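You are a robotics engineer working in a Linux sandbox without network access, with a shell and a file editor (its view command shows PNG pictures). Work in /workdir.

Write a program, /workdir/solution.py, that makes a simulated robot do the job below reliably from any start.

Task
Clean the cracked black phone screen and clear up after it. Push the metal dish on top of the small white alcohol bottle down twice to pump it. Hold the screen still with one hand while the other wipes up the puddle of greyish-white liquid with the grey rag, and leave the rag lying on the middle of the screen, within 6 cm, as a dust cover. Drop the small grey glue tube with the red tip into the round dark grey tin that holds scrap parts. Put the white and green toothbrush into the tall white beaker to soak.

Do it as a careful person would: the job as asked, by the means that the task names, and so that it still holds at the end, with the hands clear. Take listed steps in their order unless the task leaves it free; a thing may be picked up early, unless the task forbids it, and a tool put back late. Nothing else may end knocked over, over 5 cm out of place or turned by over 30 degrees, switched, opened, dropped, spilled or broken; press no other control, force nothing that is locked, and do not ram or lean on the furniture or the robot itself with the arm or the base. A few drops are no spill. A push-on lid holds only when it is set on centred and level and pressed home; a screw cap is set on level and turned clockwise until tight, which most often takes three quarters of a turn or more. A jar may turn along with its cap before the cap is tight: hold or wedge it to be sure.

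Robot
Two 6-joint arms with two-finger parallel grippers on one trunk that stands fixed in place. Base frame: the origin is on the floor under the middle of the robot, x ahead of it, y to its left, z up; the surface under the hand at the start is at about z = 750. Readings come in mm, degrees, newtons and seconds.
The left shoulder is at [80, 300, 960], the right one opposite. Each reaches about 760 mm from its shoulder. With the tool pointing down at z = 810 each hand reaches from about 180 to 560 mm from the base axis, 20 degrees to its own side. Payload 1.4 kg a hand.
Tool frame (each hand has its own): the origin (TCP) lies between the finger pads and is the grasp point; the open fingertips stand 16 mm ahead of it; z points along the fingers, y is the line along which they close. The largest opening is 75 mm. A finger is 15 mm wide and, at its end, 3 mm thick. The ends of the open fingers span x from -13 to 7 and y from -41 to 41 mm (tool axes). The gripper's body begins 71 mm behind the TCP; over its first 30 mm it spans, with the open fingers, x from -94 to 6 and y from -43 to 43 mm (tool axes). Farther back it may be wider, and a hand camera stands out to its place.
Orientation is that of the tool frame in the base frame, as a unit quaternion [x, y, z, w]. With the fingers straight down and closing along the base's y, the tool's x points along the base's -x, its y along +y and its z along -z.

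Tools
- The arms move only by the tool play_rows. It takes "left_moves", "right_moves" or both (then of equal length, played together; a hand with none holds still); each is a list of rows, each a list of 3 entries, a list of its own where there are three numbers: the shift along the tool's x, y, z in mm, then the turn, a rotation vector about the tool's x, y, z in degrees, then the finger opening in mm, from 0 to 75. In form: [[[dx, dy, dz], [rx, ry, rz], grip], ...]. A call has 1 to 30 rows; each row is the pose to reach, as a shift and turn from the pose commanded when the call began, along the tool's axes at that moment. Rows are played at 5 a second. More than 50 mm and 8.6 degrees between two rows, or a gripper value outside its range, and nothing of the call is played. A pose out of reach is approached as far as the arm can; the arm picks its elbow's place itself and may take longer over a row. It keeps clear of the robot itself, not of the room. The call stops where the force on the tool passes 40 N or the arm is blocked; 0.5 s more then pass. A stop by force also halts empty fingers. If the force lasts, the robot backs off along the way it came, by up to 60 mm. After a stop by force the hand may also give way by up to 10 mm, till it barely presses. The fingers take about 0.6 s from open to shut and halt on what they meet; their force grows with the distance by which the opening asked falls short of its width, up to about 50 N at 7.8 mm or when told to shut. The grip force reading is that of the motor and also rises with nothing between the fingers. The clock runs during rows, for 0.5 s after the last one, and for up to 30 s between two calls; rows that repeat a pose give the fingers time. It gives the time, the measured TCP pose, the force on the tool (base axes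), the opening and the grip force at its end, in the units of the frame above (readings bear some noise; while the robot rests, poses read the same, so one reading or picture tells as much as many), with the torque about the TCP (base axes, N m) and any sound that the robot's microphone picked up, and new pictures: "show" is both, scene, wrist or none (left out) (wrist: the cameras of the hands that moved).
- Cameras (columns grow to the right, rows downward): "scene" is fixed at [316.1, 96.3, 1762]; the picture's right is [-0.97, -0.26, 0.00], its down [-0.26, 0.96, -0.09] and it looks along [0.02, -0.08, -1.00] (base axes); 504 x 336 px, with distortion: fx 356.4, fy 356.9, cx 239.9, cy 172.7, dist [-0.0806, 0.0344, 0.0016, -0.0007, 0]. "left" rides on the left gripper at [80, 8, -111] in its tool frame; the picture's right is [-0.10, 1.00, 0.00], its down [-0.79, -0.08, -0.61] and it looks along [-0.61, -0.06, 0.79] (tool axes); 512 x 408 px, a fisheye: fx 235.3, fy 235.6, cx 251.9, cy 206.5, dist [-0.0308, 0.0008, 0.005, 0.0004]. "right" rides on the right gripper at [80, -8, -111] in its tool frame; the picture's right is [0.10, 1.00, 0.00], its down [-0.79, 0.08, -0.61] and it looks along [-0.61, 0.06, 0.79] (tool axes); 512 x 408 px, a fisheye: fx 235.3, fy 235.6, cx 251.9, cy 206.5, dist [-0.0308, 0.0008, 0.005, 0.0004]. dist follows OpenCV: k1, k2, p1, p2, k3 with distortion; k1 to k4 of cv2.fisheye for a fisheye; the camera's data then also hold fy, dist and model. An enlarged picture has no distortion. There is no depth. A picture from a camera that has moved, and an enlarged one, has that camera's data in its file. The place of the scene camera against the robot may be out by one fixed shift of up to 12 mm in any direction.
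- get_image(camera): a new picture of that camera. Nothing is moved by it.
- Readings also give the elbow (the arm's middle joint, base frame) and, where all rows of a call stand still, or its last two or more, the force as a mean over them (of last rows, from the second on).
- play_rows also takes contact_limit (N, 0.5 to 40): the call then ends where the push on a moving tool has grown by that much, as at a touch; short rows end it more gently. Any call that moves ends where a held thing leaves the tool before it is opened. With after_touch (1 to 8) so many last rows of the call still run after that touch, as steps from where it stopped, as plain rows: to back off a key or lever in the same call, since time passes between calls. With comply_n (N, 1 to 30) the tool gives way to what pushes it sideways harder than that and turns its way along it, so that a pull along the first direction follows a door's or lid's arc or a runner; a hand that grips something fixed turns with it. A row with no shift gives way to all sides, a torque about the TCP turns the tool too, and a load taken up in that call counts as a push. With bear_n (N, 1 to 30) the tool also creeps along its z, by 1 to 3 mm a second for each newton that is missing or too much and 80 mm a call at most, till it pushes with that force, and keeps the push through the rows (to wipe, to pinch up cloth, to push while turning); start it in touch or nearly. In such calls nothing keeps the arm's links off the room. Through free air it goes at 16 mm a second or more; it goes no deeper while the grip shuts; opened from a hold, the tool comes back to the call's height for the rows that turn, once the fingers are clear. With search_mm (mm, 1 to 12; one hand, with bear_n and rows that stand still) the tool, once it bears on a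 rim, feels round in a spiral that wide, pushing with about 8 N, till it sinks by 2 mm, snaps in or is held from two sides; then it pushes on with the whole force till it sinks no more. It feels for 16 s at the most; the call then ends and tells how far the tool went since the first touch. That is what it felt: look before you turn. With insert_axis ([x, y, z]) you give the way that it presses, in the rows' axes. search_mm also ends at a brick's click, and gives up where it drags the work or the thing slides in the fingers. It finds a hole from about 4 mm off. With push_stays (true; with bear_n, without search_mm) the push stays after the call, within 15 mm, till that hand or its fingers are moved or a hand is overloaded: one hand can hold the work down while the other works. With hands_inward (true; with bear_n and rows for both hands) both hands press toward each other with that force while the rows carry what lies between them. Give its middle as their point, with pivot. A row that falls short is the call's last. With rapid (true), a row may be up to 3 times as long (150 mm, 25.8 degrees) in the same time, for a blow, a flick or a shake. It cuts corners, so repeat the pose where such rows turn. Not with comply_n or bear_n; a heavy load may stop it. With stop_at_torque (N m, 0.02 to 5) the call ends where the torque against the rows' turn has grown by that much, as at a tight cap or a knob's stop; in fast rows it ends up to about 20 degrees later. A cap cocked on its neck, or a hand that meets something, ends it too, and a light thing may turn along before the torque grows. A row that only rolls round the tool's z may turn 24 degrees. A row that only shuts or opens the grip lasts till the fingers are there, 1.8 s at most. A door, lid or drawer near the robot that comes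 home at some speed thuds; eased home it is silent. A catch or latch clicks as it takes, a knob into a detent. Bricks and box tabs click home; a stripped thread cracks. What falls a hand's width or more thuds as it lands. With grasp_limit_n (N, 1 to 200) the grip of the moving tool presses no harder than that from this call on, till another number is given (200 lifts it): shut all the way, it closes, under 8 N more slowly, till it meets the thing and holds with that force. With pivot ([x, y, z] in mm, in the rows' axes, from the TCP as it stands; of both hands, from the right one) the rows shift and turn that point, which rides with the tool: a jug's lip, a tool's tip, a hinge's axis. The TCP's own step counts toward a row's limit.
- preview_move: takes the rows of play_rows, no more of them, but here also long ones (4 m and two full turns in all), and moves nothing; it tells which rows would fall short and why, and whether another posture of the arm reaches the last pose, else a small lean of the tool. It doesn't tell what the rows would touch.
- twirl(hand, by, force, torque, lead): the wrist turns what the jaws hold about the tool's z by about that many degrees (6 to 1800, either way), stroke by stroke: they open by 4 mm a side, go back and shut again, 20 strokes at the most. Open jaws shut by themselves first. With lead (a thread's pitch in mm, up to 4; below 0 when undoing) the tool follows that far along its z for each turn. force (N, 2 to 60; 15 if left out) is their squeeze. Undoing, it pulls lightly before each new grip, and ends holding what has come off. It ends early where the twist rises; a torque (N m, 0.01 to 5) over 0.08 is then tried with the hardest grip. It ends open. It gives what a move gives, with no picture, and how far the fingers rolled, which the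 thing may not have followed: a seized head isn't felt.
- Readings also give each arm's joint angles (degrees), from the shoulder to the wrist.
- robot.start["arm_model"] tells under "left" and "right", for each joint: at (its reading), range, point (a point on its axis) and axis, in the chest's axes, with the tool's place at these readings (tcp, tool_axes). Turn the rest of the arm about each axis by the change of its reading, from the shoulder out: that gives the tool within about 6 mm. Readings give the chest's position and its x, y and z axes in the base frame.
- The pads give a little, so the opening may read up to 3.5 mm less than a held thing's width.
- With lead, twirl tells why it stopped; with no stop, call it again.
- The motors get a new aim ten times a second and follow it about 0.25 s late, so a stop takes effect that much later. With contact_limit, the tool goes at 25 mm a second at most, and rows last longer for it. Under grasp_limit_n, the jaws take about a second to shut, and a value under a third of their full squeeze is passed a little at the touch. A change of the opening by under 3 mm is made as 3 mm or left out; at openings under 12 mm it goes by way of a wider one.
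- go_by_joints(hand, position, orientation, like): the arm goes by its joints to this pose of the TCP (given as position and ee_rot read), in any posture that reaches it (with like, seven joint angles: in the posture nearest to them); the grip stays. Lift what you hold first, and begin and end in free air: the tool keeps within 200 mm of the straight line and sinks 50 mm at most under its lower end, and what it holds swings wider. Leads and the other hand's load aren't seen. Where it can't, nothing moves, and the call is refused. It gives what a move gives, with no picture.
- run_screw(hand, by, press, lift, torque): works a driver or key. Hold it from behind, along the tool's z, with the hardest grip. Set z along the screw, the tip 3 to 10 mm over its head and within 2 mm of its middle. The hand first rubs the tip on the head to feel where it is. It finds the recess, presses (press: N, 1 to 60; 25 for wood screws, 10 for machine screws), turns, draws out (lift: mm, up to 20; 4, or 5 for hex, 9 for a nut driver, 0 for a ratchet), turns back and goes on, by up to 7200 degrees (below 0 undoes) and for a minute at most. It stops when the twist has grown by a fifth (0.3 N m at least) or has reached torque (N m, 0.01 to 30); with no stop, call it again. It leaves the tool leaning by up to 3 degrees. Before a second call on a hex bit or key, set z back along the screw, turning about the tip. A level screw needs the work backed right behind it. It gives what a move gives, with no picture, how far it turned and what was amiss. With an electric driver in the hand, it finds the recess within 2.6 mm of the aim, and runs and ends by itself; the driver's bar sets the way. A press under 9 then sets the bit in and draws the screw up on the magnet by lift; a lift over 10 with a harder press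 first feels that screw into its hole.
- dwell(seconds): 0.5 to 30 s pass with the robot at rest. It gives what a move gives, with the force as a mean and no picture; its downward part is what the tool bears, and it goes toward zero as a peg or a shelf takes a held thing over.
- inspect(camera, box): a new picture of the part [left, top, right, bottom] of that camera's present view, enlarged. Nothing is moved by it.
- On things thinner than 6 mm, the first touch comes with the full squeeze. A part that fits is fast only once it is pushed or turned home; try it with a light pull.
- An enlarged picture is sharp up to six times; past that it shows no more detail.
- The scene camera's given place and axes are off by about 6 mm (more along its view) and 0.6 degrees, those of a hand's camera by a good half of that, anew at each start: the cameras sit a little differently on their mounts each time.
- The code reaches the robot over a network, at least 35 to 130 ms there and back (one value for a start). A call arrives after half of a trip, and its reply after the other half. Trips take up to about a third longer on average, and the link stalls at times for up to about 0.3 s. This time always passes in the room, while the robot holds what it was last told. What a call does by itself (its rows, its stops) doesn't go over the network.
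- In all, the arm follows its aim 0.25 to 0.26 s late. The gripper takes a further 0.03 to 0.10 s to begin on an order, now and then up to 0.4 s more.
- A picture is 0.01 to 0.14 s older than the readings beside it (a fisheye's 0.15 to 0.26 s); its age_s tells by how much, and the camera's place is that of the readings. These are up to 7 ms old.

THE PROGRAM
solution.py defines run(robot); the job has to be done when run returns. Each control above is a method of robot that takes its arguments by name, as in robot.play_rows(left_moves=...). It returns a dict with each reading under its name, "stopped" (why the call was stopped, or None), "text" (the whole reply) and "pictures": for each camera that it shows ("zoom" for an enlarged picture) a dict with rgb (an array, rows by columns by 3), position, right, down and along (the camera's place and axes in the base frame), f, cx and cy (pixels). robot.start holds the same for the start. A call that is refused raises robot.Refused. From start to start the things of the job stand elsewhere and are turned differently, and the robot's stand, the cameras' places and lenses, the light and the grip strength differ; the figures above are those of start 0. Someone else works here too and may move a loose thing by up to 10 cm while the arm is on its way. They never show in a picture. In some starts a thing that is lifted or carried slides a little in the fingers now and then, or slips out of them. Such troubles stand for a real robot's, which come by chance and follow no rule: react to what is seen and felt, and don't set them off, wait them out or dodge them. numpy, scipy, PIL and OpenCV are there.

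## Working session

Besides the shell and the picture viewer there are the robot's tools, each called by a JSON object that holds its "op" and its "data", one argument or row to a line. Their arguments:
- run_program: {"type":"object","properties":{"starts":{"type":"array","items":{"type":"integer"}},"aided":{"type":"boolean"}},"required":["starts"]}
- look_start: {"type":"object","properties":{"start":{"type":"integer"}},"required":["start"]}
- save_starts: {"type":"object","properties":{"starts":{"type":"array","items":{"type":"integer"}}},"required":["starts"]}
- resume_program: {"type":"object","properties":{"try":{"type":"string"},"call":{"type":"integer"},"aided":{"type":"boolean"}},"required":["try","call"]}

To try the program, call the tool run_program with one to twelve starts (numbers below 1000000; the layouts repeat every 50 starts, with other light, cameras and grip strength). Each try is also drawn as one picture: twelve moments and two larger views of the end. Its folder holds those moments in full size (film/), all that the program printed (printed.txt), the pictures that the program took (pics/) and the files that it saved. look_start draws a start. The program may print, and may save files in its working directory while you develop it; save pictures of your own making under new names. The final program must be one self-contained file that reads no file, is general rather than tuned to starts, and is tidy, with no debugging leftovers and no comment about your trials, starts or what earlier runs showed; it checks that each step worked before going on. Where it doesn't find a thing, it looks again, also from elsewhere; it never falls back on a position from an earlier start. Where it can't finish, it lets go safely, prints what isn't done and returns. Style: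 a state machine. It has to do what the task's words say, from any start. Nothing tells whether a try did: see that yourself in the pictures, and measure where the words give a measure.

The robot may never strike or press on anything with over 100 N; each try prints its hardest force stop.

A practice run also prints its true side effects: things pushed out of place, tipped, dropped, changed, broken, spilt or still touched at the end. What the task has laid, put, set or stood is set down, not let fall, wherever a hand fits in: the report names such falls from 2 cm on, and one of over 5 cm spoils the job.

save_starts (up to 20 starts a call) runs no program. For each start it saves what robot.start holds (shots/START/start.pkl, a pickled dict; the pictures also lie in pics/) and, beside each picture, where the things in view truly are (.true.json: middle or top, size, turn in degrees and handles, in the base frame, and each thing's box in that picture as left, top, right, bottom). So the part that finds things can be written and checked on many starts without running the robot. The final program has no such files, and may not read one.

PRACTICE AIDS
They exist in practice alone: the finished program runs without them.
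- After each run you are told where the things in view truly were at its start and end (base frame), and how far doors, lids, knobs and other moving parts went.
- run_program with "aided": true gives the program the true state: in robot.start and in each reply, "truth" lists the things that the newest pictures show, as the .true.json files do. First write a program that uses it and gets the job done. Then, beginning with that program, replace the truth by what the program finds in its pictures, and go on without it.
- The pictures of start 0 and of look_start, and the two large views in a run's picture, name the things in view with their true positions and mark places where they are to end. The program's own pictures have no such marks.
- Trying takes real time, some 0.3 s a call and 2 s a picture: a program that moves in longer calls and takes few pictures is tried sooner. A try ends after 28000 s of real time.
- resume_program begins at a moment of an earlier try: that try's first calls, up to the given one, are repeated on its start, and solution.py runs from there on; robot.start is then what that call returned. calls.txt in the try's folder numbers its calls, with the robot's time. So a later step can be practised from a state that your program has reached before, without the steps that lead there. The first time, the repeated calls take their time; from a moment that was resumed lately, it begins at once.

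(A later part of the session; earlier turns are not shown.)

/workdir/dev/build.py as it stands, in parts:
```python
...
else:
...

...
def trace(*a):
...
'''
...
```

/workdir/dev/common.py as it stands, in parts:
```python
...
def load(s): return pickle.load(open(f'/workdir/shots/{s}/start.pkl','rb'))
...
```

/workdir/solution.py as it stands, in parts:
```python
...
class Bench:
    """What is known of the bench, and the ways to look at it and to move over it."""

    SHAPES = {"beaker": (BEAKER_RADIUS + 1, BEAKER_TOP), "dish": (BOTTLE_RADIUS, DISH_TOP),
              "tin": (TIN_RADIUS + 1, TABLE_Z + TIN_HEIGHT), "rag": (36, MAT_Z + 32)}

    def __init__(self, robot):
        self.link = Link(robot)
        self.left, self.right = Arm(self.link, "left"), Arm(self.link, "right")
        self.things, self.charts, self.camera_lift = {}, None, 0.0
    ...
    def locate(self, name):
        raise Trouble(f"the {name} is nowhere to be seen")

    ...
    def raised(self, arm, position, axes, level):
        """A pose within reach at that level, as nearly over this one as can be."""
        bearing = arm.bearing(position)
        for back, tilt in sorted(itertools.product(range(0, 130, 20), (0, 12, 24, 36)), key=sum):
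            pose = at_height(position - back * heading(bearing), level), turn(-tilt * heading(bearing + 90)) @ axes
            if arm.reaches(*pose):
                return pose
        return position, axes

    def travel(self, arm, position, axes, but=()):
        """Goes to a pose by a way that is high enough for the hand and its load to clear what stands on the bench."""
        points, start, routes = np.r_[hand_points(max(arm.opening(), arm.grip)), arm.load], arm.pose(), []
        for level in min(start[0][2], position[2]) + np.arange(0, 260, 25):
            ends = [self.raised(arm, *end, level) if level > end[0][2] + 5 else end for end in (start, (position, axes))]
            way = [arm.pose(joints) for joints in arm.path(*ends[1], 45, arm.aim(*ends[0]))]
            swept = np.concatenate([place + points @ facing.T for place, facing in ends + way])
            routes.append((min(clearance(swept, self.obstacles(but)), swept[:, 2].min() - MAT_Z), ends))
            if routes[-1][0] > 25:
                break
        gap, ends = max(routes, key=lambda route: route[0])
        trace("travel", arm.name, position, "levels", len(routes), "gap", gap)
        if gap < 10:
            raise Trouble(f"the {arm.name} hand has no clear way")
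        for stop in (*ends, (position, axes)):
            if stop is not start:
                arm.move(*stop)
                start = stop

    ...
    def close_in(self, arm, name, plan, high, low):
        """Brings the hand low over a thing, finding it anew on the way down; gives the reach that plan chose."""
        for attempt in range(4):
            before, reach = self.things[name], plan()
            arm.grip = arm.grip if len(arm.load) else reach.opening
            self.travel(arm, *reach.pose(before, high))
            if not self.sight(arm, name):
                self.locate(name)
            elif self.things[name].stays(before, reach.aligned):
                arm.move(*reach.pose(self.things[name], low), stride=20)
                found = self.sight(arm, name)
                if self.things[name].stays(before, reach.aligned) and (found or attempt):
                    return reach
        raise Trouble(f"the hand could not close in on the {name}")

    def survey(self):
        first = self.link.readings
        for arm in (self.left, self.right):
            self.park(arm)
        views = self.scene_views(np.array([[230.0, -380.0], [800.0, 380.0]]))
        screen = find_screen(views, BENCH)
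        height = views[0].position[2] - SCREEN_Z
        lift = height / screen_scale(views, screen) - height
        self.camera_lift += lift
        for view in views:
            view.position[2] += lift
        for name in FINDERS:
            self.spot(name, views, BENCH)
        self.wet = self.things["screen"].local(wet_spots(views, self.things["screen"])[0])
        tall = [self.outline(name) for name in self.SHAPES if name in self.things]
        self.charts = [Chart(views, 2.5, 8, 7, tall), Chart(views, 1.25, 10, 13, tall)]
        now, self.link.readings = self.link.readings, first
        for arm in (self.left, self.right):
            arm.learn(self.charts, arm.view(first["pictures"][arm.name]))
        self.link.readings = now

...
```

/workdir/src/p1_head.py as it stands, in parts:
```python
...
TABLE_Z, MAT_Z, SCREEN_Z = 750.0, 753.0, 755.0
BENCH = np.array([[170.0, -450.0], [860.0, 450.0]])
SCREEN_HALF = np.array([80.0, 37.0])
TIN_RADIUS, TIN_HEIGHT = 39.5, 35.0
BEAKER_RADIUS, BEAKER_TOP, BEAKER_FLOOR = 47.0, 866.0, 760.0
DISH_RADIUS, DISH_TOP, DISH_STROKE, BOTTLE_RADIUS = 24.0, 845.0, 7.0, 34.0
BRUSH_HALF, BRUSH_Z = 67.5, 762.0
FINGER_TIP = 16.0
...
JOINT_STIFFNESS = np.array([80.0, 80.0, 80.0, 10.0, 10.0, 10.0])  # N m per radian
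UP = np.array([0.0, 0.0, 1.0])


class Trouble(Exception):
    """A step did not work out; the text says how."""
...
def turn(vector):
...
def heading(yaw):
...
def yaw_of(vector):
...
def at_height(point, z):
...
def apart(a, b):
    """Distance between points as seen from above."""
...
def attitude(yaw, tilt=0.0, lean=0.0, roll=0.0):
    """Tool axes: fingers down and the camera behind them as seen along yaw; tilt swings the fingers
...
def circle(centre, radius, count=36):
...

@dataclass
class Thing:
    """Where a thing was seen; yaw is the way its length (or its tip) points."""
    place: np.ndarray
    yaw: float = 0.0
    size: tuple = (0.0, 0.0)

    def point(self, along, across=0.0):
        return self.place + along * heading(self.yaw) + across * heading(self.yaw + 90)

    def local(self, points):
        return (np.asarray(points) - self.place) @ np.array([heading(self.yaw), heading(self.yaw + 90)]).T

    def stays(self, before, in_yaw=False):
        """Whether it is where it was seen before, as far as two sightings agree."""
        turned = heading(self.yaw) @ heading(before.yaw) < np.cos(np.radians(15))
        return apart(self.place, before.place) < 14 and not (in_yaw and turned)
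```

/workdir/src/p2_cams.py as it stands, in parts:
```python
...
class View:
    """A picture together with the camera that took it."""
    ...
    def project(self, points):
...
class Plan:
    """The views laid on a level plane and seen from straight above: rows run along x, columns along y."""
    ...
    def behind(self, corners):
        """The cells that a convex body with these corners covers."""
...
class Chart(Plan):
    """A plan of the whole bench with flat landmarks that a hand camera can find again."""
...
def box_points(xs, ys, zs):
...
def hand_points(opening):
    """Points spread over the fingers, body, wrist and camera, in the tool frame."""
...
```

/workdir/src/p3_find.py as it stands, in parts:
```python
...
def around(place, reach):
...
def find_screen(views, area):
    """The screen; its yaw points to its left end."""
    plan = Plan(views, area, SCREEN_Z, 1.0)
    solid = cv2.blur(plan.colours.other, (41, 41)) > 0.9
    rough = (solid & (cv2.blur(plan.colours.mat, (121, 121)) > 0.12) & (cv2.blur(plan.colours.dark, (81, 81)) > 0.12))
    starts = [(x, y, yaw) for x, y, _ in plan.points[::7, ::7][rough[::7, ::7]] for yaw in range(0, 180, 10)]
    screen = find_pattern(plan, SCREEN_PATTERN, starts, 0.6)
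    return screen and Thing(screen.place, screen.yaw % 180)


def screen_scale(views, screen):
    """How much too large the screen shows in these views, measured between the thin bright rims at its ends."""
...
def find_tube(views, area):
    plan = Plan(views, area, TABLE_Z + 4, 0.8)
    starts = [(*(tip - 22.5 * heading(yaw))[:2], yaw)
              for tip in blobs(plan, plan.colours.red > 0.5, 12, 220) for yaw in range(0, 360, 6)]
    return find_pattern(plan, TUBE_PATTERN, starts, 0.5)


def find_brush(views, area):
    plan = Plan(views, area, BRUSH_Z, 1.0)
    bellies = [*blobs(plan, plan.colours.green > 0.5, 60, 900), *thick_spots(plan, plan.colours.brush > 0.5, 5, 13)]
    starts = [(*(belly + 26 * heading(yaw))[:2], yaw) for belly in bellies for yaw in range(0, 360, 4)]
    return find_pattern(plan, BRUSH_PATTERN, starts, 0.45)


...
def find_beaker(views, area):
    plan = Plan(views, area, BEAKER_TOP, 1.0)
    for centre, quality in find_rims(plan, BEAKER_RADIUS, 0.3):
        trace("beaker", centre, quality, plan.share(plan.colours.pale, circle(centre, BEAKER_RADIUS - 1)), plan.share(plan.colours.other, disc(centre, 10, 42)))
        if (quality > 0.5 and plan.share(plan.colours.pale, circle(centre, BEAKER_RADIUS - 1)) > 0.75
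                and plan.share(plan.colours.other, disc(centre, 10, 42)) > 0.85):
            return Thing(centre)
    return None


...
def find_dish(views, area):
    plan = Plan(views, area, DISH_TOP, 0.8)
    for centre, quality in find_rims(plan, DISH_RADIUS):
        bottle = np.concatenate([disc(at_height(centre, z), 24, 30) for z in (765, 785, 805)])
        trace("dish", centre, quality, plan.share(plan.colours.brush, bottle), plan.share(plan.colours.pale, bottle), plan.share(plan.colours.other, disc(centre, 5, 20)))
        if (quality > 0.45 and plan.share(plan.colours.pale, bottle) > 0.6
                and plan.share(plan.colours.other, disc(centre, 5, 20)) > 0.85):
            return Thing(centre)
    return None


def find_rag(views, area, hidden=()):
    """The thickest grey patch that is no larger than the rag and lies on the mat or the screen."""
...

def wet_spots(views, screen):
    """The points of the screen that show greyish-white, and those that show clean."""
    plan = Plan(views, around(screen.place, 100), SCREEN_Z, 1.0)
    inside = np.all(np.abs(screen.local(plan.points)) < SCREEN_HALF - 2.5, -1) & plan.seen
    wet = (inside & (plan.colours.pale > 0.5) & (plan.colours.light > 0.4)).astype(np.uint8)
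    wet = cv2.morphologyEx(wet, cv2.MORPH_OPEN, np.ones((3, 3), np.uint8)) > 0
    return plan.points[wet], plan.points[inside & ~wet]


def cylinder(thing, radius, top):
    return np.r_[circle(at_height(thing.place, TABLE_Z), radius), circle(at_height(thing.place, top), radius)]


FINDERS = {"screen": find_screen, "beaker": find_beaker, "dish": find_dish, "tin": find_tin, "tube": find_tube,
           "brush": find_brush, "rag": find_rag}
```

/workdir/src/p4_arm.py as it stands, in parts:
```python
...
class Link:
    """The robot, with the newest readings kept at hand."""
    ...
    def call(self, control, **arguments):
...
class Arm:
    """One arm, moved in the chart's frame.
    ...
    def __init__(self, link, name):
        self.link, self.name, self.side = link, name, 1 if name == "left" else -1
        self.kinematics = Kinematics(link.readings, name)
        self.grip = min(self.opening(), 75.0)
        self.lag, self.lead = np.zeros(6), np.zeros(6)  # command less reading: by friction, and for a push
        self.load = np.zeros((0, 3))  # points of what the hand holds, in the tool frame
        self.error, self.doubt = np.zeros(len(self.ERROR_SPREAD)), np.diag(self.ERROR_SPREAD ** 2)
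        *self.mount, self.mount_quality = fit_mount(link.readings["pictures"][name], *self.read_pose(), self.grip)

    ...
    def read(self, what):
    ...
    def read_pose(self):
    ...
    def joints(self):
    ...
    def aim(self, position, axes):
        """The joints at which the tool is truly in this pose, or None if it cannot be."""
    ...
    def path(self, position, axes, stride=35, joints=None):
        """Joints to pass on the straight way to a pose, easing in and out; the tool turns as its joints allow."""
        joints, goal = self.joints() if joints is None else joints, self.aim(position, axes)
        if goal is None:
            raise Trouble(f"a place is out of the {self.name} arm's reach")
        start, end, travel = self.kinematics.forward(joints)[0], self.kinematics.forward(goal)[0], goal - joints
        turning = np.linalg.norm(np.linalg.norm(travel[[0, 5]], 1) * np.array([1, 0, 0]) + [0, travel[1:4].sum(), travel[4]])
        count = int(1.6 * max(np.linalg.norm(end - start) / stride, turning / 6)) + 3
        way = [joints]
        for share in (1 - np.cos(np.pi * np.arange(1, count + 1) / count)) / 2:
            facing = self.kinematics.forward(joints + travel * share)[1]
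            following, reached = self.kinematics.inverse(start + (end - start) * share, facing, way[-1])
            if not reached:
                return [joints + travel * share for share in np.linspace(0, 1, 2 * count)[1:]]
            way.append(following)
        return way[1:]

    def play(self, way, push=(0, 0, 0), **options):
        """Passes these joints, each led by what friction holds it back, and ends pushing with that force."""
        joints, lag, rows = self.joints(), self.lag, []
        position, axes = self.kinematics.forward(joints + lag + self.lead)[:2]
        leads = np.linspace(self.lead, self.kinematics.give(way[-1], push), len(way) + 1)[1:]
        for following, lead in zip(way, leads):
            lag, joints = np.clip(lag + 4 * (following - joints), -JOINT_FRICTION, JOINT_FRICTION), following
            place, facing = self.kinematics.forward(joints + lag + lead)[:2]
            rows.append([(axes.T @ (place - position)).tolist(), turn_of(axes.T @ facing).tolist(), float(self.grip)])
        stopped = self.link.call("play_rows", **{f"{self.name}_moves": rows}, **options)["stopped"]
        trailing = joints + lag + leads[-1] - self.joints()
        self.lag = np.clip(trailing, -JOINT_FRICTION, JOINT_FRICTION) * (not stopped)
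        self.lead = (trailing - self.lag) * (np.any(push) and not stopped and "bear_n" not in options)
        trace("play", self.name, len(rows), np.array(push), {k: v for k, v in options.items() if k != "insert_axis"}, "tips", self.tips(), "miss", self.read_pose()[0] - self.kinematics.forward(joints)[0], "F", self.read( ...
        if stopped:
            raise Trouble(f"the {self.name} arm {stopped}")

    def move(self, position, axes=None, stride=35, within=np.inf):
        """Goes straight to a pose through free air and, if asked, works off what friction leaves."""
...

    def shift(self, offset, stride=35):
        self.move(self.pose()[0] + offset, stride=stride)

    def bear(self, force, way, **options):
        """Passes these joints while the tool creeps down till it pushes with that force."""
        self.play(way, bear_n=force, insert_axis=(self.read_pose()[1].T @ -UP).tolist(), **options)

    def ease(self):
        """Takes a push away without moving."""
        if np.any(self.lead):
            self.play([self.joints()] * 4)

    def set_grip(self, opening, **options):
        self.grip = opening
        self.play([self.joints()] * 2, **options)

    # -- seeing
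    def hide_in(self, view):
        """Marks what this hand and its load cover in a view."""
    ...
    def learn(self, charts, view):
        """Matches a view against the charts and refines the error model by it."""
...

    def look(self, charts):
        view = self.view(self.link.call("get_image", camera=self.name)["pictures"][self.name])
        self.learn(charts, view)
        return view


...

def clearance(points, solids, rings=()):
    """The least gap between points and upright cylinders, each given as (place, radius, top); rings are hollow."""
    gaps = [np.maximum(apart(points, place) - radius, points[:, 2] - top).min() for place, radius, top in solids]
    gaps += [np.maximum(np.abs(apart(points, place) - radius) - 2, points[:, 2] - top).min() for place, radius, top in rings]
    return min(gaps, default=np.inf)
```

View /workdir/view/g1.png

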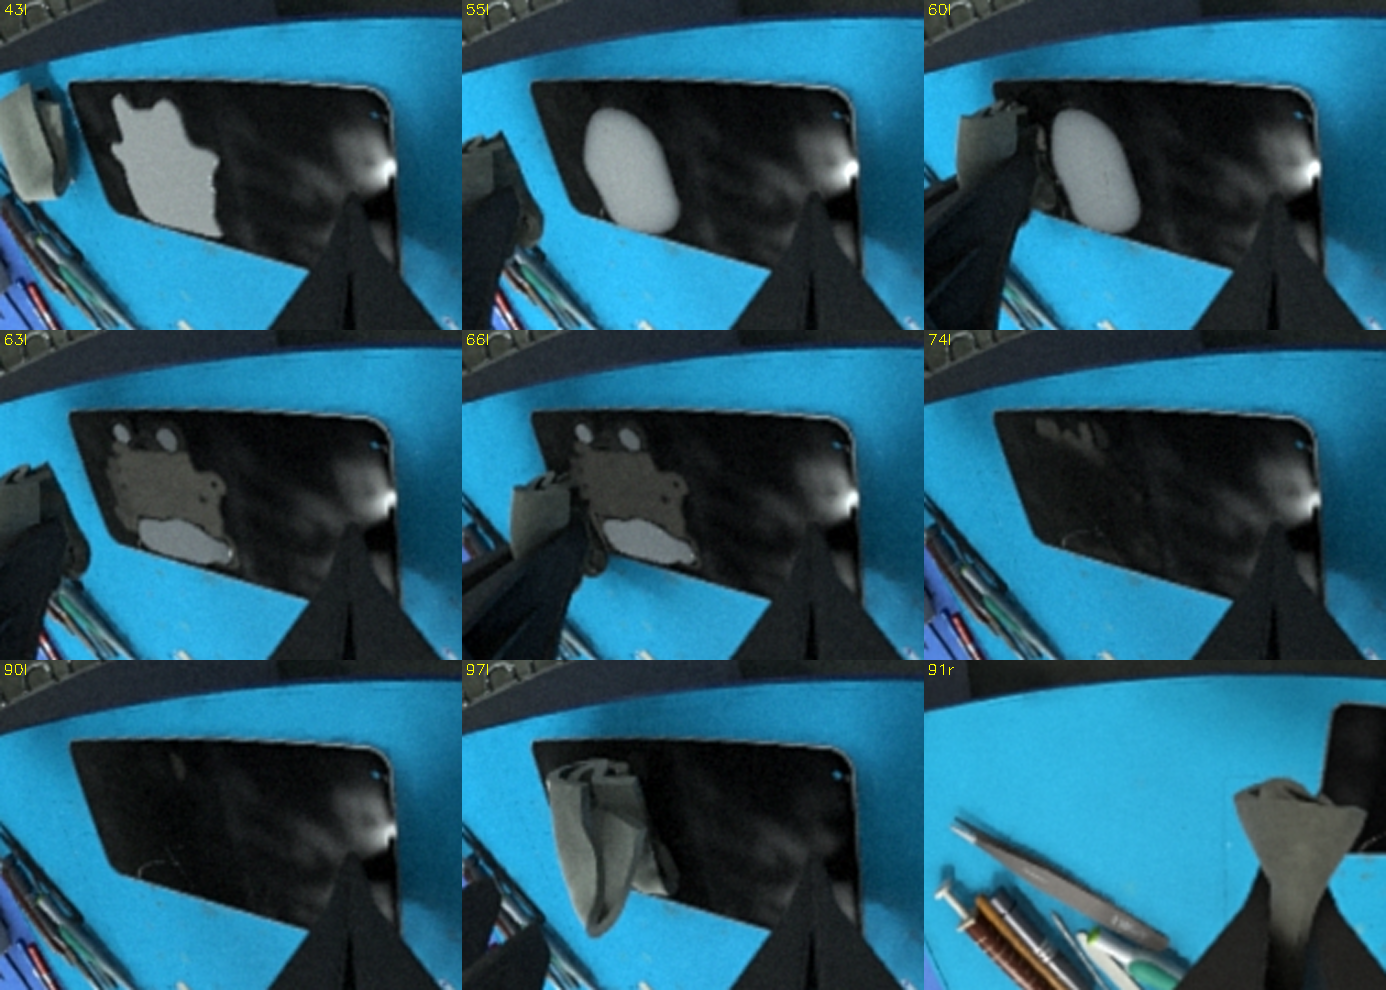

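```bash
cd /workdir; python3 - <<'E'
s=open('src/p4_arm.py').read()
a=s.index("@dataclass\nclass Reach"); b=s.index("def clearance(")
s=s[:a]+'''@dataclass
class Reach:
    """A way to put the fingertips to a thing: how far from its middle, at what height and how turned."""
    offset: np.ndarray
    level: float
    axes: np.ndarray
    opening: float = 0.0
    aligned: bool = False  # offset and axes are given against the thing's yaw

    def pose(self, thing, lift=0.0):
        spin = turn(thing.yaw * self.aligned * UP)
        axes = spin @ self.axes
        return at_height(thing.place + spin @ self.offset, self.level + lift) - FINGER_TIP * axes[:, 2], axes

    def points(self, thing):
        position, axes = self.pose(thing)
        return position + hand_points(self.opening) @ axes.T


def pinch(along, ground, flip, tilt, opening):
    """A reach across a slim thing, with the lower corner of the fingertips at the ground's height."""
    return Reach(along * heading(0), ground + 7.5 * abs(np.sin(np.radians(tilt))), attitude(flip, tilt), opening, True)


'''+s[b:]
s=s.replace('''        self.load = np.zeros((0, 3))  # points of what the hand holds, in the tool frame
''','''        self.load, self.taken_at = NOTHING, None  # points of what it holds, in the tool frame, and whence
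''')
s=s.replace('''        turning = np.linalg.norm(np.linalg.norm(travel[[0, 5]], 1) * np.array([1, 0, 0]) + [0, travel[1:4].sum(), travel[4]])
''','''        turning = np.linalg.norm([abs(travel[0]) + abs(travel[5]), travel[1:4].sum(), travel[4]])
''')
s=s.replace('''    def shift(self, offset, stride=35):
        self.move(self.pose()[0] + offset, stride=stride)

    def bear(self, force, way, **options):
        """Passes these joints while the tool creeps down till it pushes with that force."""
        self.play(way, bear_n=force, insert_axis=(self.read_pose()[1].T @ -UP).tolist(), **options)

    def ease(self):
        """Takes a push away without moving."""
        if np.any(self.lead):
            self.play([self.joints()] * 4)

    def set_grip(self, opening, **options):
        self.grip = opening
        self.play([self.joints()] * 2, **options)
''','''    def rise(self, height, stride=20):
        """Takes any push away and goes straight up."""
        if np.any(self.lead):
            self.play([self.joints()] * 4)
        self.move(self.pose()[0] + height * UP, stride=stride)

    def bear(self, force, way):
        """Passes these joints while the tool keeps pushing down with that force."""
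        self.play(way, bear_n=force, insert_axis=(self.read_pose()[1].T @ -UP).tolist())

    def set_grip(self, opening, rows=2, **options):
        self.grip = opening
        self.play([self.joints()] * rows, **options)

    def grasp(self, points, force):
        """Shuts the fingers on a thing with these points, lifts it and checks that it came along."""
        opening = self.grip
        self.set_grip(0, 6, grasp_limit_n=force)
        position, axes = self.pose()
        self.load, self.taken_at = (points - position) @ axes, (position, axes, opening)
        self.check_load()
        self.rise(45, 12)
        self.check_load()

    def check_load(self):
        if self.opening() < 1.5:
            raise Trouble(f"the {self.name} hand is empty")

    def release(self, opening):
        self.load = NOTHING
        self.set_grip(opening, 4)
''')
s=s.replace("    def look(self, charts):\n","    def look(self, charts):\n")
open('src/p4_arm.py','w').write(s)
h=open('src/p1_head.py').read()
h=h.replace("UP = np.array([0.0, 0.0, 1.0])\n","UP, NOTHING = np.array([0.0, 0.0, 1.0]), np.zeros((0, 3))\n")
h=h.replace('''    def local(self, points):''','''    def corners(self, half_length, half_width, heights):
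        return np.array([at_height(self.point(a * half_length, b * half_width), z)
                         for a in (-1, 1) for b in (-1, 1) for z in heights])

    def local(self, points):''')
open('src/p1_head.py','w').write(h)
f=open('src/p3_find.py').read()
a=f.index("def wet_spots("); b=f.index("def cylinder(")
f=f[:a]+'''def wet_spots(looks, screen):
    """The places on the screen, in its own frame, that show greyish-white in every look that reaches them.

    A lamp's glare lies elsewhere from each side, so it drops out."""
    wet, clean = False, False
    for views in looks:
        plan = Plan(views, around(screen.place, 100), SCREEN_Z, 1.0)
        inside = np.all(np.abs(screen.local(plan.points)) < SCREEN_HALF - 2.5, -1) & plan.seen
        pale = (plan.colours.pale > 0.5) & (plan.colours.light > 0.36)
        wet, clean = wet | (inside & pale), clean | (inside & ~pale)
    wet = cv2.morphologyEx((wet & ~clean).astype(np.uint8), cv2.MORPH_OPEN, np.ones((3, 3), np.uint8)) > 0
    return screen.local(plan.points[wet])


def colour_within(views, vessel, radius, levels, colour):
    """The largest area of a colour that shows within a vessel's opening, taken at these levels."""
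    areas = []
    for level in levels:
        plan = Plan(views, around(vessel.place, radius + 40), level, 0.8)
        within = plan.behind(circle(vessel.place, radius)) & plan.seen
        areas.append(np.sum(getattr(plan.colours, colour)[within] > 0.5) * plan.step ** 2)
    return max(areas)


'''+f[b:]
open('src/p3_find.py','w').write(f)
E
cat > src/p5_job.py <<'E'
# --------------------------------------------------------------------------------------- the bench

class Bench:
    """What is known of the bench, and the ways to look at it and to move over it."""

    SHAPES = {"beaker": (BEAKER_RADIUS + 1, BEAKER_TOP), "dish": (BOTTLE_RADIUS, DISH_TOP),
              "tin": (TIN_RADIUS + 1, TABLE_Z + TIN_HEIGHT), "rag": (36, MAT_Z + 32)}

    def __init__(self, robot):
        self.link = Link(robot)
        self.left, self.right = Arm(self.link, "left"), Arm(self.link, "right")
        self.things, self.charts, self.camera_lift = {}, None, 0.0
        self.puddle = np.zeros((0, 2))  # in the screen's frame

    # -- seeing

    def scene_view(self, picture):
        view = View(picture)
        view.position[2] += self.camera_lift
        return view

    def scene_views(self, area=WORK_AREA, zoom=3.0):
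        """The scene camera's picture, and enlarged ones that cover an area of the bench."""
        whole = self.scene_view(self.link.call("get_image", camera="scene")["pictures"]["scene"])
        size = np.array(whole.rgb.shape[1::-1])
        tile = np.round(size / zoom)
        pixels = whole.project(box_points(np.arange(*area[:, 0], 15), np.arange(*area[:, 1], 15), [TABLE_Z]))
        low, high = np.maximum(pixels.min(0) - 4, 0), np.minimum(pixels.max(0) + 4, size)
        counts = np.maximum(np.ceil((high - low - 8) / (tile - 8)), 1).astype(int)
        views = [whole]
        for corner in itertools.product(*map(np.linspace, low, high - tile, counts)):
            corner = np.clip(np.round(corner), 0, size - tile)
            if np.all((pixels > corner + 6) & (pixels < corner + tile - 6), 1).sum() > 12:
                box = [int(value) for value in (*corner, *(corner + tile))]
                views.append(self.scene_view(self.link.call("inspect", camera="scene", box=box)["pictures"]["zoom"]))
        return views

    def outline(self, name):
        """Corners of a convex body round a tall thing."""
        radius, top = self.SHAPES[name]
        return np.concatenate([circle(at_height(self.things[name].place, z), radius + 2) for z in (TABLE_Z, top)])

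    def spot(self, name, views, area):
        """Looks for a thing in these views, leaving out what may pass for it, and notes where it is."""
        lookalikes = {"rag": ("beaker", "dish"), "tin": ("beaker",)}.get(name, ())
        hidden = [self.outline(other) for other in lookalikes if other in self.things]
        found = None
        if name == "rag" and len(self.puddle):
            puddle = np.array([self.things["screen"].point(*place) for place in self.puddle[::7]])
            found = find_rag(views, area, hidden + [puddle])
        found = found or FINDERS[name](views, area, hidden)
        trace("spot", name, found)
        if found:
            self.things[name] = found
        return found

    def sight(self, name, view):
        """Looks in a hand's view for a thing where it was, and then farther round."""
        place = self.things[name].place
        return self.spot(name, [view], around(place, SIZES[name] + 25)) or self.spot(name, [view], around(place, SIZES[name] + 125))

    def search(self, name):
        """Looks for a thing all over the bench: with the scene camera, then with the hands' cameras."""
        free = [arm for arm in (self.left, self.right) if not np.any(arm.lead)]
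        for arm in free:
            self.park(arm)
        if self.spot(name, self.scene_views(), BENCH):
            return True
        for arm in free:
            for x, y, tilt in ((400, 230, 10), (400, 60, 10), (560, 130, 45)):
                self.travel(arm, np.array([x, y * arm.side, 950.0]), attitude(arm.bearing([x, y * arm.side, 0]), tilt))
                if self.spot(name, [arm.look(self.charts)], BENCH):
                    return True
            self.park(arm)
        return False

    def locate(self, name, anew=False):
        if (anew or name not in self.things) and not self.search(name):
            raise Trouble(f"the {name} is nowhere to be seen")
        return self.things[name]

    def make_charts(self):
        """Finds the things with the scene camera, whose height the screen's known length corrects."""
        first = self.link.robot.start
        for arm in (self.left, self.right):
            self.park(arm)
        views = self.scene_views()
        if self.spot("screen", views, BENCH):
            height = views[0].position[2] - SCREEN_Z
            lift = height / screen_scale(views, self.things["screen"]) - height
            self.camera_lift += lift
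            for view in views:
                view.position[2] += lift
        for name in FINDERS:
            if self.spot(name, views, BENCH) and name == "screen":
                self.puddle = wet_spots([views], self.things["screen"])
        tall = [self.outline(name) for name in self.SHAPES if name in self.things]
        self.charts = [Chart(views, 2.5, 8, 7, tall), Chart(views, 1.25, 10, 13, tall)]
        now, self.link.readings = self.link.readings, first
        for arm in (self.left, self.right):
            arm.learn(self.charts, arm.view(first["pictures"][arm.name]))
        self.link.readings = now

    # -- moving

    def obstacles(self, but=None):
        return [(self.things[name].place, *shape) for name, shape in self.SHAPES.items()
                if name in self.things and name != but]

    def raised(self, arm, position, axes, level):
        """A pose within reach at that level, as nearly over this one as can be."""
        bearing = arm.bearing(position)
        for back, tilt in sorted(itertools.product(range(0, 130, 20), (0, 12, 24, 36)), key=sum):
            pose = at_height(position - back * heading(bearing), level), turn(-tilt * heading(bearing + 90)) @ axes
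            if arm.reaches(*pose):
                return pose
        return position, axes

    def travel(self, arm, position, axes):
        """Goes to a pose by a way that is high enough for the hand and its load to clear what stands on the bench."""
        points, routes = np.r_[hand_points(max(arm.opening(), arm.grip)), arm.load], []
        start, goal = arm.pose(), (position, axes)
        for level in min(start[0][2], position[2]) + np.arange(0, 260, 25):
            ends = [self.raised(arm, *end, level) if level > end[0][2] + 5 else end for end in (start, goal)]
            way = [arm.pose(joints) for joints in arm.path(*ends[1], 45, arm.aim(*ends[0]))]
            swept = np.concatenate([place + points @ facing.T for place, facing in ends + way])
            routes.append((min(clearance(swept, self.obstacles()), swept[:, 2].min() - MAT_Z - 10), ends))
            if routes[-1][0] > 25:
                break
        gap, ends = max(routes, key=lambda route: route[0])
        trace("travel", arm.name, position, "levels", len(routes), "gap", gap)
        if gap < 10:
            raise Trouble(f"the {arm.name} hand has no clear way")
        for stop in [end for end in ends if end is not start and end is not goal] + [goal]:
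            arm.move(*stop)

    def park(self, arm):
        place = np.array([300.0, 325.0 * arm.side, 1080.0])
        if np.linalg.norm(arm.pose()[0] - place) > 30:
            self.travel(arm, place, attitude(0, 35))

    def best(self, arm, thing, options, lift):
        """Of (merit, reach) pairs, the best reach that the arm can take up, also from that much higher, or None.

        A nearly straight elbow counts against a reach, because the arm settles badly there."""
        chosen, highest = None, -np.inf
        for merit, reach in sorted(options, key=lambda option: -option[0]):
            if merit < highest:
                break
            if arm.reaches(*reach.pose(thing)) and arm.reaches(*reach.pose(thing, lift)):
                merit -= 0.6 * max(56 - arm.aim(*reach.pose(thing))[2], 0)
                if merit > highest:
                    chosen, highest = reach, merit
        trace("best", highest, chosen and (chosen.offset, chosen.opening, arm.aim(*chosen.pose(thing))))
        return chosen

    def close_in(self, arm, name, plan, high, low, beside=None):
        """Brings the hand low over a thing, finding it anew on the way down; gives the reach that plan chose.

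        If the thing, or the one beside it, has been moved, the way is planned again."""
        names, missed = [name] + [beside] * (beside in self.things), 0
        for _ in range(5):
            planned = {each: self.locate(each) for each in names}
            reach = plan(planned[name])
            if reach is None:
                raise Trouble(f"the {arm.name} hand has no room at the {name}")
            arm.grip = arm.grip if len(arm.load) else reach.opening
            self.travel(arm, *reach.pose(planned[name], high))
            for lift in (high, low):
                if lift == low:
                    arm.move(*reach.pose(self.things[name], low), stride=20)
                view = arm.look(self.charts)
                seen = [self.sight(each, view) for each in names][0]
                if not all(self.things[each].stays(planned[each], reach.aligned) for each in names):
                    break
                if not seen and missed < 1 + (lift == high):
                    missed += 1
                    self.locate(name, anew=lift == high)
                    break
            else:
                return reach
        raise Trouble(f"the {arm.name} hand could not close in on the {name}")

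    def put_back(self, arm):
        position, axes, opening = arm.taken_at
        self.travel(arm, position + 45 * UP, axes)
        arm.move(position + 2 * UP, axes, stride=10)
        arm.release(opening)
        arm.rise(45)

    # -- planning

    def plan_pump(self, dish):
        """The dish lies far out behind the beaker: the hand comes in on a slant, with its flat side down."""
        arm, options = self.left, []
        for swing, tilt, roll in itertools.product(range(-30, 31, 10), range(20, 76, 5), (-105, -90, -75, 75, 90, 105)):
            reach = Reach(0 * UP, DISH_TOP - DISH_STROKE, attitude(arm.bearing(dish.place) + swing, tilt, 0, roll))
            gap = clearance(reach.points(dish), self.obstacles("dish"))
            if gap > 3:
                options.append((min(gap, 25) - 0.25 * tilt - 0.1 * abs(swing) - 0.05 * abs(abs(roll) - 90), reach))
        return self.best(arm, dish, options, 75)

    def plan_hold(self, screen):
        """Shut fingers on the screen's left end, with the hand leaning away from the one that wipes."""
        options = [(-abs(tilt) - abs(spin), Reach(62 * heading(0), SCREEN_Z, attitude(spin - 90, tilt, -28), 0, True))
                   for tilt in (0, 10, 20, 30) for spin in (0, -15, 15)]
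        return self.best(self.left, screen, options, 70)

    def plan_rag(self, rag):
        """The fingers close across the folded rag's shorter side."""
        options = []
        for spin, tilt in itertools.product(range(0, 360, 15), (0, 15)):
            reach = Reach(0 * UP, MAT_Z + 8, attitude(rag.yaw + spin, tilt), 62)
            gap = clearance(reach.points(rag), self.obstacles("rag"))
            if gap > 5:
                options.append((10 * np.cos(np.radians(2 * spin)) + 5 * heading(rag.yaw + spin)[0] - tilt, reach))
        return self.best(self.right, rag, options, 75)

    def plan_tube(self, tube):
        options = []
        for along, flip, tilt, opening in itertools.product((-14, -8, -2), (0, 180), (-10, 0, 10, 20, 30), (30, 22)):
            reach = pinch(along, TABLE_Z, flip, tilt, opening)
            gap = clearance(reach.points(tube), self.obstacles())
            if gap > 2:
                options.append((min(gap, 14) - 0.15 * abs(tilt) - 0.2 * abs(along + 8) + 0.3 * opening, reach))
        return self.best(self.left, tube, options, 75)

    def plan_tin(self, tin):
        """The held tube lies level in the middle of the tin, just over the parts in it."""
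        arm, options = self.left, []
        for spin in range(0, 360, 15):
            axes = turn(spin * UP) @ arm.taken_at[1]
            middle = axes @ (arm.load.mean(0) - FINGER_TIP * UP)
            reach = Reach(-middle, TABLE_Z + 21 - middle[2], axes, 18)
            gap = clearance(reach.points(tin), self.obstacles("tin"))
            if gap > 5:
                facing = -axes[:, 0] @ heading(arm.bearing(tin.place))
                options.append((min(gap, 25) + 5 * facing, reach))
        return self.best(arm, tin, options, 80)

    def brush_reaches(self, brush, room, head_first):
        """Reaches for the brush with their merits. Only with its head toward the hand's camera, and the fingers
        slanting toward that head, can the wrist stand it on its head in the beaker."""
        if head_first:
            reaches = [(-0.3 * abs(along + 34) - 0.5 * abs(tilt + 20), pinch(along, MAT_Z + 1, 180, tilt, 36))
                       for along in (-40, -34, -28) for tilt in (-20, -12)]
        else:
            reaches = [(-0.1 * abs(along + 12) - 0.1 * tilt, pinch(along, MAT_Z + 2.5, flip, tilt, 32))
                       for along in (-20, -12, -6, 0) for tilt in (0, 12) for flip in (0, 180)]
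        options = []
        for merit, reach in reaches:
            fingers = [brush.point(reach.offset[0] + a, b) for a in (-6, 6) for b in (-19, -14, 14, 19)]
            free = room.read(room.free, np.array(fingers)).min()
            if clearance(reach.points(brush), self.obstacles()) > 6 and (free > 2 or not head_first):
                options.append((merit + min(free, 6), reach))
        return options

    def plan_brush(self, brush, room):
        return (self.best(self.right, brush, self.brush_reaches(brush, room, True), 75)
                or self.best(self.right, brush, self.brush_reaches(brush, room, False), 75))

    def plan_turn(self, brush, reach, room):
        """A free place where the brush can be laid down from this grip and taken again head first."""
        arm = self.right
        places = box_points(np.arange(-160, 161, 8), np.arange(-160, 241, 8), [0]) + brush.place
        ranked = []
        for yaw in range(0, 360, 6):
            line = places[:, None] + np.linspace(-BRUSH_HALF, BRUSH_HALF, 15)[:, None] * heading(yaw)
            free = (room.read(room.free, at_height_all(line, MAT_Z)) - np.interp(range(15), [0, 2, 7, 9], [10, 21, 21, 8])).min(1)
            off_bearing = np.abs((yaw - yaw_of((places - arm.kinematics.pivots[0]).T) + 180) % 360 - 180)
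            merit = np.minimum(free, 14) - 0.02 * apart(places, brush.place) - 0.1 * np.abs(off_bearing - 90)
            ranked += [(merit[i], Thing(places[i], yaw)) for i in np.flatnonzero((free > 2) & (abs(off_bearing - 90) < 30))]
        for merit, laid in sorted(ranked, key=lambda entry: -entry[0])[:150]:
            if (clearance(reach.points(laid), self.obstacles()) > 10 and arm.reaches(*reach.pose(laid))
                    and arm.reaches(*reach.pose(laid, 50)) and self.best(arm, laid, self.brush_reaches(laid, room, True), 75)):
                trace("lay at", laid, merit, len(ranked))
                return laid
        raise Trouble("there is no free place to turn the brush on")

    def plan_soak(self, beaker):
        """The held brush stands steeply on its head in the beaker, leaning away from the hand."""
        arm, options = self.right, []
        tail, head = arm.load[:4].mean(0), arm.load[4:].mean(0)
        for swing, tilt in itertools.product(range(-30, 31, 10), range(40, 76, 4)):
            axes = attitude(arm.bearing(beaker.place) + swing, tilt)
            steepness = np.degrees(np.arcsin((axes @ (tail - head))[2] / (2 * BRUSH_HALF)))
            tips = axes @ (FINGER_TIP * UP - head)
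            reach = Reach(0.6 * tips, BEAKER_FLOOR + 3 + tips[2], axes, 32)
            gap = clearance(reach.points(beaker), self.obstacles("beaker"), [(beaker.place, BEAKER_RADIUS - 1, BEAKER_TOP)])
            if gap > 3:
                options.append((min(gap, 16) - 0.6 * abs(steepness - 78) - 0.1 * abs(swing), reach))
        return self.best(arm, beaker, options, 135)


# ----------------------------------------------------------------------------------------- the job

class Job(Bench):
    """The state machine: each state is a method that does one step, checks it and names the next state."""

    TRIES = 4
    PARTS = {"survey": "look over the bench", "pump": "pump the alcohol bottle twice",
             "hold_screen": "wipe the screen and leave the rag on its middle",
             "take_tube": "drop the glue tube into the tin", "take_brush": "put the toothbrush into the beaker",
             "review": "check the bench and clear the hands"}

    def __init__(self, robot):
        super().__init__(robot)
        self.strokes, self.wiped, self.grasp, self.room = 0, False, None, None
        self.tries, self.undone = dict.fromkeys(self.PARTS, 0), {}

    def work(self):
        state = part = "survey"
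        while state != "done":
            if state in self.PARTS:
                part = state
                self.tries[part] += 1
            trace("STATE", state)
            try:
                state = getattr(self, state)()
            except Trouble as trouble:
                trace("TROUBLE", trouble)
                state = self.recover(part, trouble)
        for part, reason in self.undone.items():
            print(f"Not done: {self.PARTS[part]} ({reason}).")
        if not self.undone:
            print("The job is done.")

    def recover(self, part, trouble):
        """Frees both hands; then the part of the job begins again, or is given up."""
        for arm in (self.right, self.left):
            for step in (self.let_go, self.park):
                try:
                    step(arm)
                except Trouble as another:
                    trace("TROUBLE in recovery", another)
        for name in {"hold_screen": ["rag"], "take_tube": ["tube"], "take_brush": ["brush"]}.get(part, []):
            self.things.pop(name, None)
        if self.tries[part] < self.TRIES:
            return part
        order = [*self.PARTS, "done"]
        skipped = order[:-1] if part == "survey" else [part]
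        self.undone.update(dict.fromkeys(skipped, trouble))
        return order[order.index(skipped[-1]) + 1]

    def let_go(self, arm):
        if len(arm.load) and arm.opening() < 1.5:
            arm.load = NOTHING
        if arm.tips()[2] < BEAKER_TOP + 30:
            arm.rise(45)
        if len(arm.load):
            self.put_back(arm)

    # -- states

    def survey(self):
        self.make_charts()
        self.locate("beaker")
        return "pump"

    def pump(self):
        arm = self.left
        reach = self.close_in(arm, "dish", self.plan_pump, 75, 38, beside="beaker")
        dish = self.things["dish"]
        while self.strokes < 2:
            arm.move(*reach.pose(dish, DISH_STROKE + 8), stride=12)
            for force in (6, 9):
                arm.play(arm.path(*reach.pose(dish), 5), push=-force * UP)
                depth = DISH_TOP - arm.tips()[2]
                if depth > DISH_STROKE + 0.5:
                    break
            trace("depth", depth, apart(arm.tips(), dish.place))
            if not 2 < depth < DISH_STROKE + 13 or apart(arm.tips(), dish.place) > DISH_RADIUS:
                self.things.pop("dish")
                raise Trouble("the fingers did not press the dish home")
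            self.strokes += 1
            arm.rise(45)
        return "hold_screen"

    def hold_screen(self):
        arm = self.left
        reach = self.close_in(arm, "screen", self.plan_hold, 70, 25)
        screen = self.things["screen"]
        arm.move(*reach.pose(screen, 5), stride=8)
        arm.play(arm.path(*reach.pose(screen), 2), push=-8 * UP)
        arm.look(self.charts)
        self.check_hold()
        return "take_rag"

    def check_hold(self):
        tips = self.left.tips()
        on_it = np.all(np.abs(self.things["screen"].local(tips)) < SCREEN_HALF - 4) and abs(tips[2] - SCREEN_Z) < 7
        if not on_it or self.left.read("wrist_force")[2] < 3:
            raise Trouble("the left hand does not hold the screen down")

    def take_rag(self):
        arm = self.right
        reach = self.close_in(arm, "rag", self.plan_rag, 75, 38)
        rag = self.things["rag"]
        arm.move(*reach.pose(rag), stride=10, within=4)
        position, axes = arm.pose()
        arm.grasp(position + box_points([-32, 32], [-22, 22], [-8, 24]) @ axes.T, 200)
        del self.things["rag"]
        return "lay_rag" if self.wiped else "wipe"

    def over_screen(self, along, across, height):
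        """The wiping hand's pose with its fingertips over a place on the screen, leaning away from the other hand."""
        return Reach(np.array([along, across, 0]), SCREEN_Z + height, attitude(-90, 0, 12), 0, True).pose(self.things["screen"])

    def scrub(self, first, last, across):
        """Rubs twice to and fro along one lane of the screen."""
        arm = self.right
        self.check_hold()
        arm.move(*self.over_screen(first, across, 28))
        arm.move(*self.over_screen(first, across, 8), stride=10)
        arm.bear(2, [arm.joints()] * 4)
        height = arm.tips()[2] - SCREEN_Z
        shares = (1 - np.cos(np.pi * np.arange(1, 29) / 7)) / 2
        arm.bear(2, [arm.aim(*self.over_screen(first + (last - first) * share, across, height)) for share in shares])
        arm.rise(32)
        arm.check_load()

    def wet_left(self):
        """What both hands' cameras still show wet, with the rag drawn aside."""
        self.right.move(*self.over_screen(-110, 0, 60))
        views = [arm.look(self.charts) for arm in (self.left, self.right)]
        self.right.hide_in(views[0])
        self.left.hide_in(views[1])
        wet = wet_spots([[view] for view in views], self.things["screen"])
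        return wet[wet[:, 0] < 35]

    def wipe(self):
        for _ in range(4):
            wet = self.puddle if len(self.puddle) else np.array([[-50.0, -30.0], [5.0, 30.0]])
            (first, near), (last, far) = wet.min(0) - [8, 0], wet.max(0) + [12, 0]
            near, far = np.clip([near, far], -23, 23)
            for across in np.linspace(near, far, int((far - near) / 17) + 2):
                self.scrub(np.clip(first, -66, -20), np.clip(last, -30, 14), across)
            self.puddle = self.wet_left()
            trace("wet left", len(self.puddle))
            if len(self.puddle) < 12:
                self.wiped, self.puddle = True, self.puddle[:0]
                return "lay_rag"
        self.undone["hold_screen"] = "some liquid still shows on the screen"
        return "lay_rag"

    def lay_rag(self):
        arm = self.right
        arm.move(*self.over_screen(2, 0, 35))
        arm.move(*self.over_screen(2, 0, 7), stride=10)
        arm.release(45)
        arm.rise(70)
        self.things["rag"] = Thing(self.things["screen"].place)
        rag = self.sight("rag", arm.look(self.charts))
        self.park(arm)
        self.left.rise(55)
        if not rag or apart(rag.place, self.things["screen"].place) > 35:
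            self.locate("rag", anew=True)
            self.check_rag()
        return "take_tube"

    def check_rag(self):
        if apart(self.things["rag"].place, self.things["screen"].place) > 40:
            raise Trouble("the rag does not lie on the middle of the screen")

    def take_tube(self):
        arm = self.left
        self.locate("tin")
        reach = self.close_in(arm, "tube", self.plan_tube, 75, 30, beside="tin")
        tube = self.things["tube"]
        arm.move(*reach.pose(tube, 12), stride=10, within=2.5)
        arm.move(*reach.pose(tube, -2), stride=6)
        arm.grasp(tube.corners(28, 4, [TABLE_Z, TABLE_Z + 7.5]), 15)
        return "drop_tube"

    def drop_tube(self):
        arm = self.left
        reach = self.close_in(arm, "tin", self.plan_tin, 75, 32)
        tin = self.things["tin"]
        arm.move(*reach.pose(tin, 24), stride=10, within=3)
        arm.move(*reach.pose(tin), stride=8)
        arm.check_load()
        arm.release(reach.opening)
        arm.rise(45)
        self.park(arm)
        views = self.scene_views(around(tin.place, 60), 5)
        trace("red", colour_within(views, tin, TIN_RADIUS, [TABLE_Z + 8], "red"))
        return "take_brush"

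    def take_brush(self):
        arm = self.right
        for each in (self.left, self.right):
            self.park(each)
        views = self.scene_views()
        self.spot("brush", views, BENCH)
        self.room = Room(views, self.locate("brush"))
        return "grip_brush"

    def grip_brush(self):
        arm = self.right
        self.grasp = reach = self.close_in(arm, "brush", lambda brush: self.plan_brush(brush, self.room), 75, 30)
        brush = self.things["brush"]
        arm.move(*reach.pose(brush, 16), stride=10, within=2)
        arm.move(*reach.pose(brush), stride=6)
        arm.grasp(brush.corners(BRUSH_HALF, 8, [MAT_Z + 1, MAT_Z + 13]), 30)
        return "soak_brush" if arm.load[4:, 0].mean() > 80 else "turn_brush"

    def turn_brush(self):
        arm, reach = self.right, self.grasp
        laid = self.plan_turn(self.things["brush"], reach, self.room)
        self.travel(arm, *reach.pose(laid, 45))
        arm.look(self.charts)
        arm.move(*reach.pose(laid, 15), stride=10, within=3)
        arm.move(*reach.pose(laid), stride=6)
        arm.check_load()
        arm.release(reach.opening)
        arm.rise(45)
        self.things["brush"] = laid
        return "grip_brush"

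    def soak_brush(self):
        arm = self.right
        reach = self.close_in(arm, "beaker", self.plan_soak, 135, 125)
        beaker = self.things["beaker"]
        arm.move(*reach.pose(beaker, 60), stride=12, within=6)
        arm.look(self.charts)
        arm.move(*reach.pose(beaker, 15), stride=10)
        arm.move(*reach.pose(beaker), stride=6)
        arm.look(self.charts)
        arm.check_load()
        arm.release(reach.opening)
        arm.look(self.charts)
        position, axes = arm.pose()
        arm.move(position - 30 * axes[:, 2] + 30 * UP, stride=12)
        arm.look(self.charts)
        self.park(arm)
        views = self.scene_views(around(beaker.place, 60), 5)
        trace("green", colour_within(views, beaker, BEAKER_RADIUS, [BEAKER_TOP], "green"))
        return "review"

    def review(self):
        for arm in (self.left, self.right):
            self.park(arm)
        return "done"


def run(robot):
    Job(robot).work()
E
python3 - <<'E'
f=open('/workdir/src/p3_find.py').read()
import re
for n in ('screen','tube','brush','beaker','dish'):
    f=f.replace(f"def find_{n}(views, area):",f"def find_{n}(views, area, hidden=()):")
f=f.replace("Plan(views, area, SCREEN_Z, 1.0)","Plan(views, area, SCREEN_Z, 1.0, hidden)").replace("Plan(views, area, TABLE_Z + 4, 0.8)","Plan(views, area, TABLE_Z + 4, 0.8, hidden)").replace("Plan(views, area, BRUSH_Z, 1.0)","Plan(views, area, BRUSH_Z, 1.0, hidden)").replace("Plan(views, area, BEAKER_TOP, 1.0)","Plan(views, area, BEAKER_TOP, 1.0, hidden)").replace("Plan(views, area, DISH_TOP, 0.8)","Plan(views, area, DISH_TOP, 0.8, hidden)")
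a=f.index("def cylinder("); b=f.index("FINDERS =")
f=f[:a]+'''class Room(Plan):
    """A plan of the bench that tells how far each place is from anything lying there but the brush."""

    def __init__(self, views, brush):
        super().__init__(views, BENCH, MAT_Z, 1.0)
        taken = (self.colours.ground < 0.5) & ~self.behind(brush.corners(BRUSH_HALF + 3, 11, [MAT_Z, MAT_Z + 15]))
        taken = cv2.morphologyEx(taken.astype(np.uint8), cv2.MORPH_OPEN, np.ones((3, 3), np.uint8))
        self.distance = cv2.distanceTransform((self.seen & (taken == 0)).astype(np.uint8), cv2.DIST_L2, 5)

    def free(self, points):
        return ndimage.map_coordinates(self.distance, np.moveaxis(points[..., :2] - self.area[0], -1, 0), order=1)


'''+f[b:].rstrip('\n')+'''
SIZES = {"screen": 90, "beaker": 60, "dish": 75, "tin": 50, "tube": 35, "brush": 75, "rag": 45}  # round their middles


'''
open('/workdir/src/p3_find.py','w').write(f)
j=open('/workdir/src/p5_job.py').read()
j=j.replace("room.read(room.free, np.array(fingers))","room.free(np.array(fingers))").replace("room.read(room.free, at_height_all(line, MAT_Z))","room.free(line)")
j=j.replace('''        arm = self.right
        for each in (self.left, self.right):
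            self.park(each)
''','''        for arm in (self.left, self.right):
            self.park(arm)
''')
open('/workdir/src/p5_job.py','w').write(j)
h=open('/workdir/src/p1_head.py').read()
h=h.replace("SCREEN_HALF =","WORK_AREA = np.array([[230.0, -380.0], [800.0, 380.0]])\nSCREEN_HALF =")
open('/workdir/src/p1_head.py','w').write(h)
E
cd dev; python3 build.py dev
```

```text
(no output)
```

{"op": "run_program", "data": {
  "starts": [0],
  "aided": true
}}

```text
start 0: the program ran to its end; ended at 263 s after 140 calls; force stops 0; side effects: none; picture: runs/011_start0/film.png
truly, at the start (base frame, mm): alcohol dish middle [675.0, 25.0, 843.0], slid to -0.0 (shut 0.0, open 7.0); grey cleaning rag middle [333.0, -199.0, 767.0], its own corners [[302.0, -185.0, 762.0], [317.0, -173.0, 756.0], [308.0, -184.0, 756.0], [310.0, -199.0, 755.0]], 30% lying open; cracked phone screen middle [347.0, -87.0, 754.0], turned -93.0 degrees; small glue tube middle [355.0, 108.0, 754.0], turned -4.0 degrees; scrap tin middle [400.0, 185.0, 768.0], turned -90.0 degrees; cleaning brush middle [458.0, -224.0, 761.0], turned 45.0 degrees; waste water beaker middle [565.0, 20.0, 811.0], turned -90.0 degrees; cross precision screwdriver middle [437.0, -290.0, 759.0], turned 26.0 degrees; tweezer leaf middle [389.0, -279.0, 757.0], turned to -0.0 degrees (shut 0.0, open 3.0); flux syringe middle [430.0, -317.0, 759.0], turned 26.0 degrees; black tweezers middle [387.0, -282.0, 754.0], turned -132.0 degrees; flux brush middle [452.0, -294.0, 756.0], turned 26.0 degrees; steel probe middle [448.0, -274.0, 755.0], turned 18.0 degrees; nylon pry stick middle [452.0, -260.0, 754.0], turned 26.0 degrees; dead camera module middle [400.0, 202.0, 757.0], turned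 -90.0 degrees; dead camera module middle [408.0, 185.0, 757.0], turned -70.0 degrees
truly, at the end (base frame, mm): alcohol dish middle [675.0, 25.0, 843.0], slid to -0.0 (shut 0.0, open 7.0); grey cleaning rag middle [344.0, -95.0, 772.0], its own corners [[314.0, -87.0, 782.0], [332.0, -69.0, 778.0], [321.0, -74.0, 774.0], [320.0, -82.0, 758.0]], 28% lying open; cracked phone screen middle [347.0, -89.0, 754.0], turned -93.0 degrees; small glue tube middle [395.0, 181.0, 761.0], turned -20.0 degrees; scrap tin middle [400.0, 185.0, 768.0], turned -90.0 degrees; cleaning brush middle [567.0, 26.0, 819.0], turned -148.0 degrees; waste water beaker middle [565.0, 20.0, 811.0], turned -90.0 degrees; microscope head middle [467.0, 470.0, 961.0], slid to 30.0 (shut 0.0, open 30.0); focus knob middle [522.0, 438.0, 962.0], turned to 269.8 degrees (shut 0.0, open 270.0); heat switch middle [350.0, -475.0, 811.0], turned to -9.0 degrees (shut -9.0, open 9.0); vacuum switch middle [350.0, -505.0, 811.0], turned to -9.0 degrees (shut -9.0, open 9.0); tweezer leaf middle [389.0, -279.0, 757.0], turned to -0.0 degrees (shut 0.0, open 3.0); black tweezers middle [387.0, -282.0, 754.0], turned -132.0 degrees; cross precision screwdriver middle [437.0, -290.0, 759.0], turned 26.0 degrees; flux syringe middle [430.0, -317.0, 759.0], turned 26.0 degrees; dead camera module middle [400.0, 202.0, 757.0], turned -90.0 degrees
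truly, parts that move: alcohol dish slides from 0 (shut) to 7 (open) mm: -0 at the start, -0 to 7 on the way, -0 at the end; tweezer leaf turns from 0 (shut) to 3 (open) degrees: -0 at the start, -0 to -0 on the way, -0 at the end; heat switch turns from -9 (shut) to 9 (open) degrees: -9 at the start, -9 to -9 on the way, -9 at the end; microscope head slides from 0 (shut) to 30 (open) mm: 30 at the start, 30 to 30 on the way, 30 at the end; focus knob turns from 0 (shut) to 270 (open) degrees: 269.8 at the start, 269.8 to 269.8 on the way, 269.8 at the end; vacuum switch turns from -9 (shut) to 9 (open) degrees: -9 at the start, -9 to -9 on the way, -9 at the end; flip phone lid turns from 0 (shut) to 160 (open) degrees: -0 at the start, -0 to -0 on the way, -0 at the end
The job is done.
```

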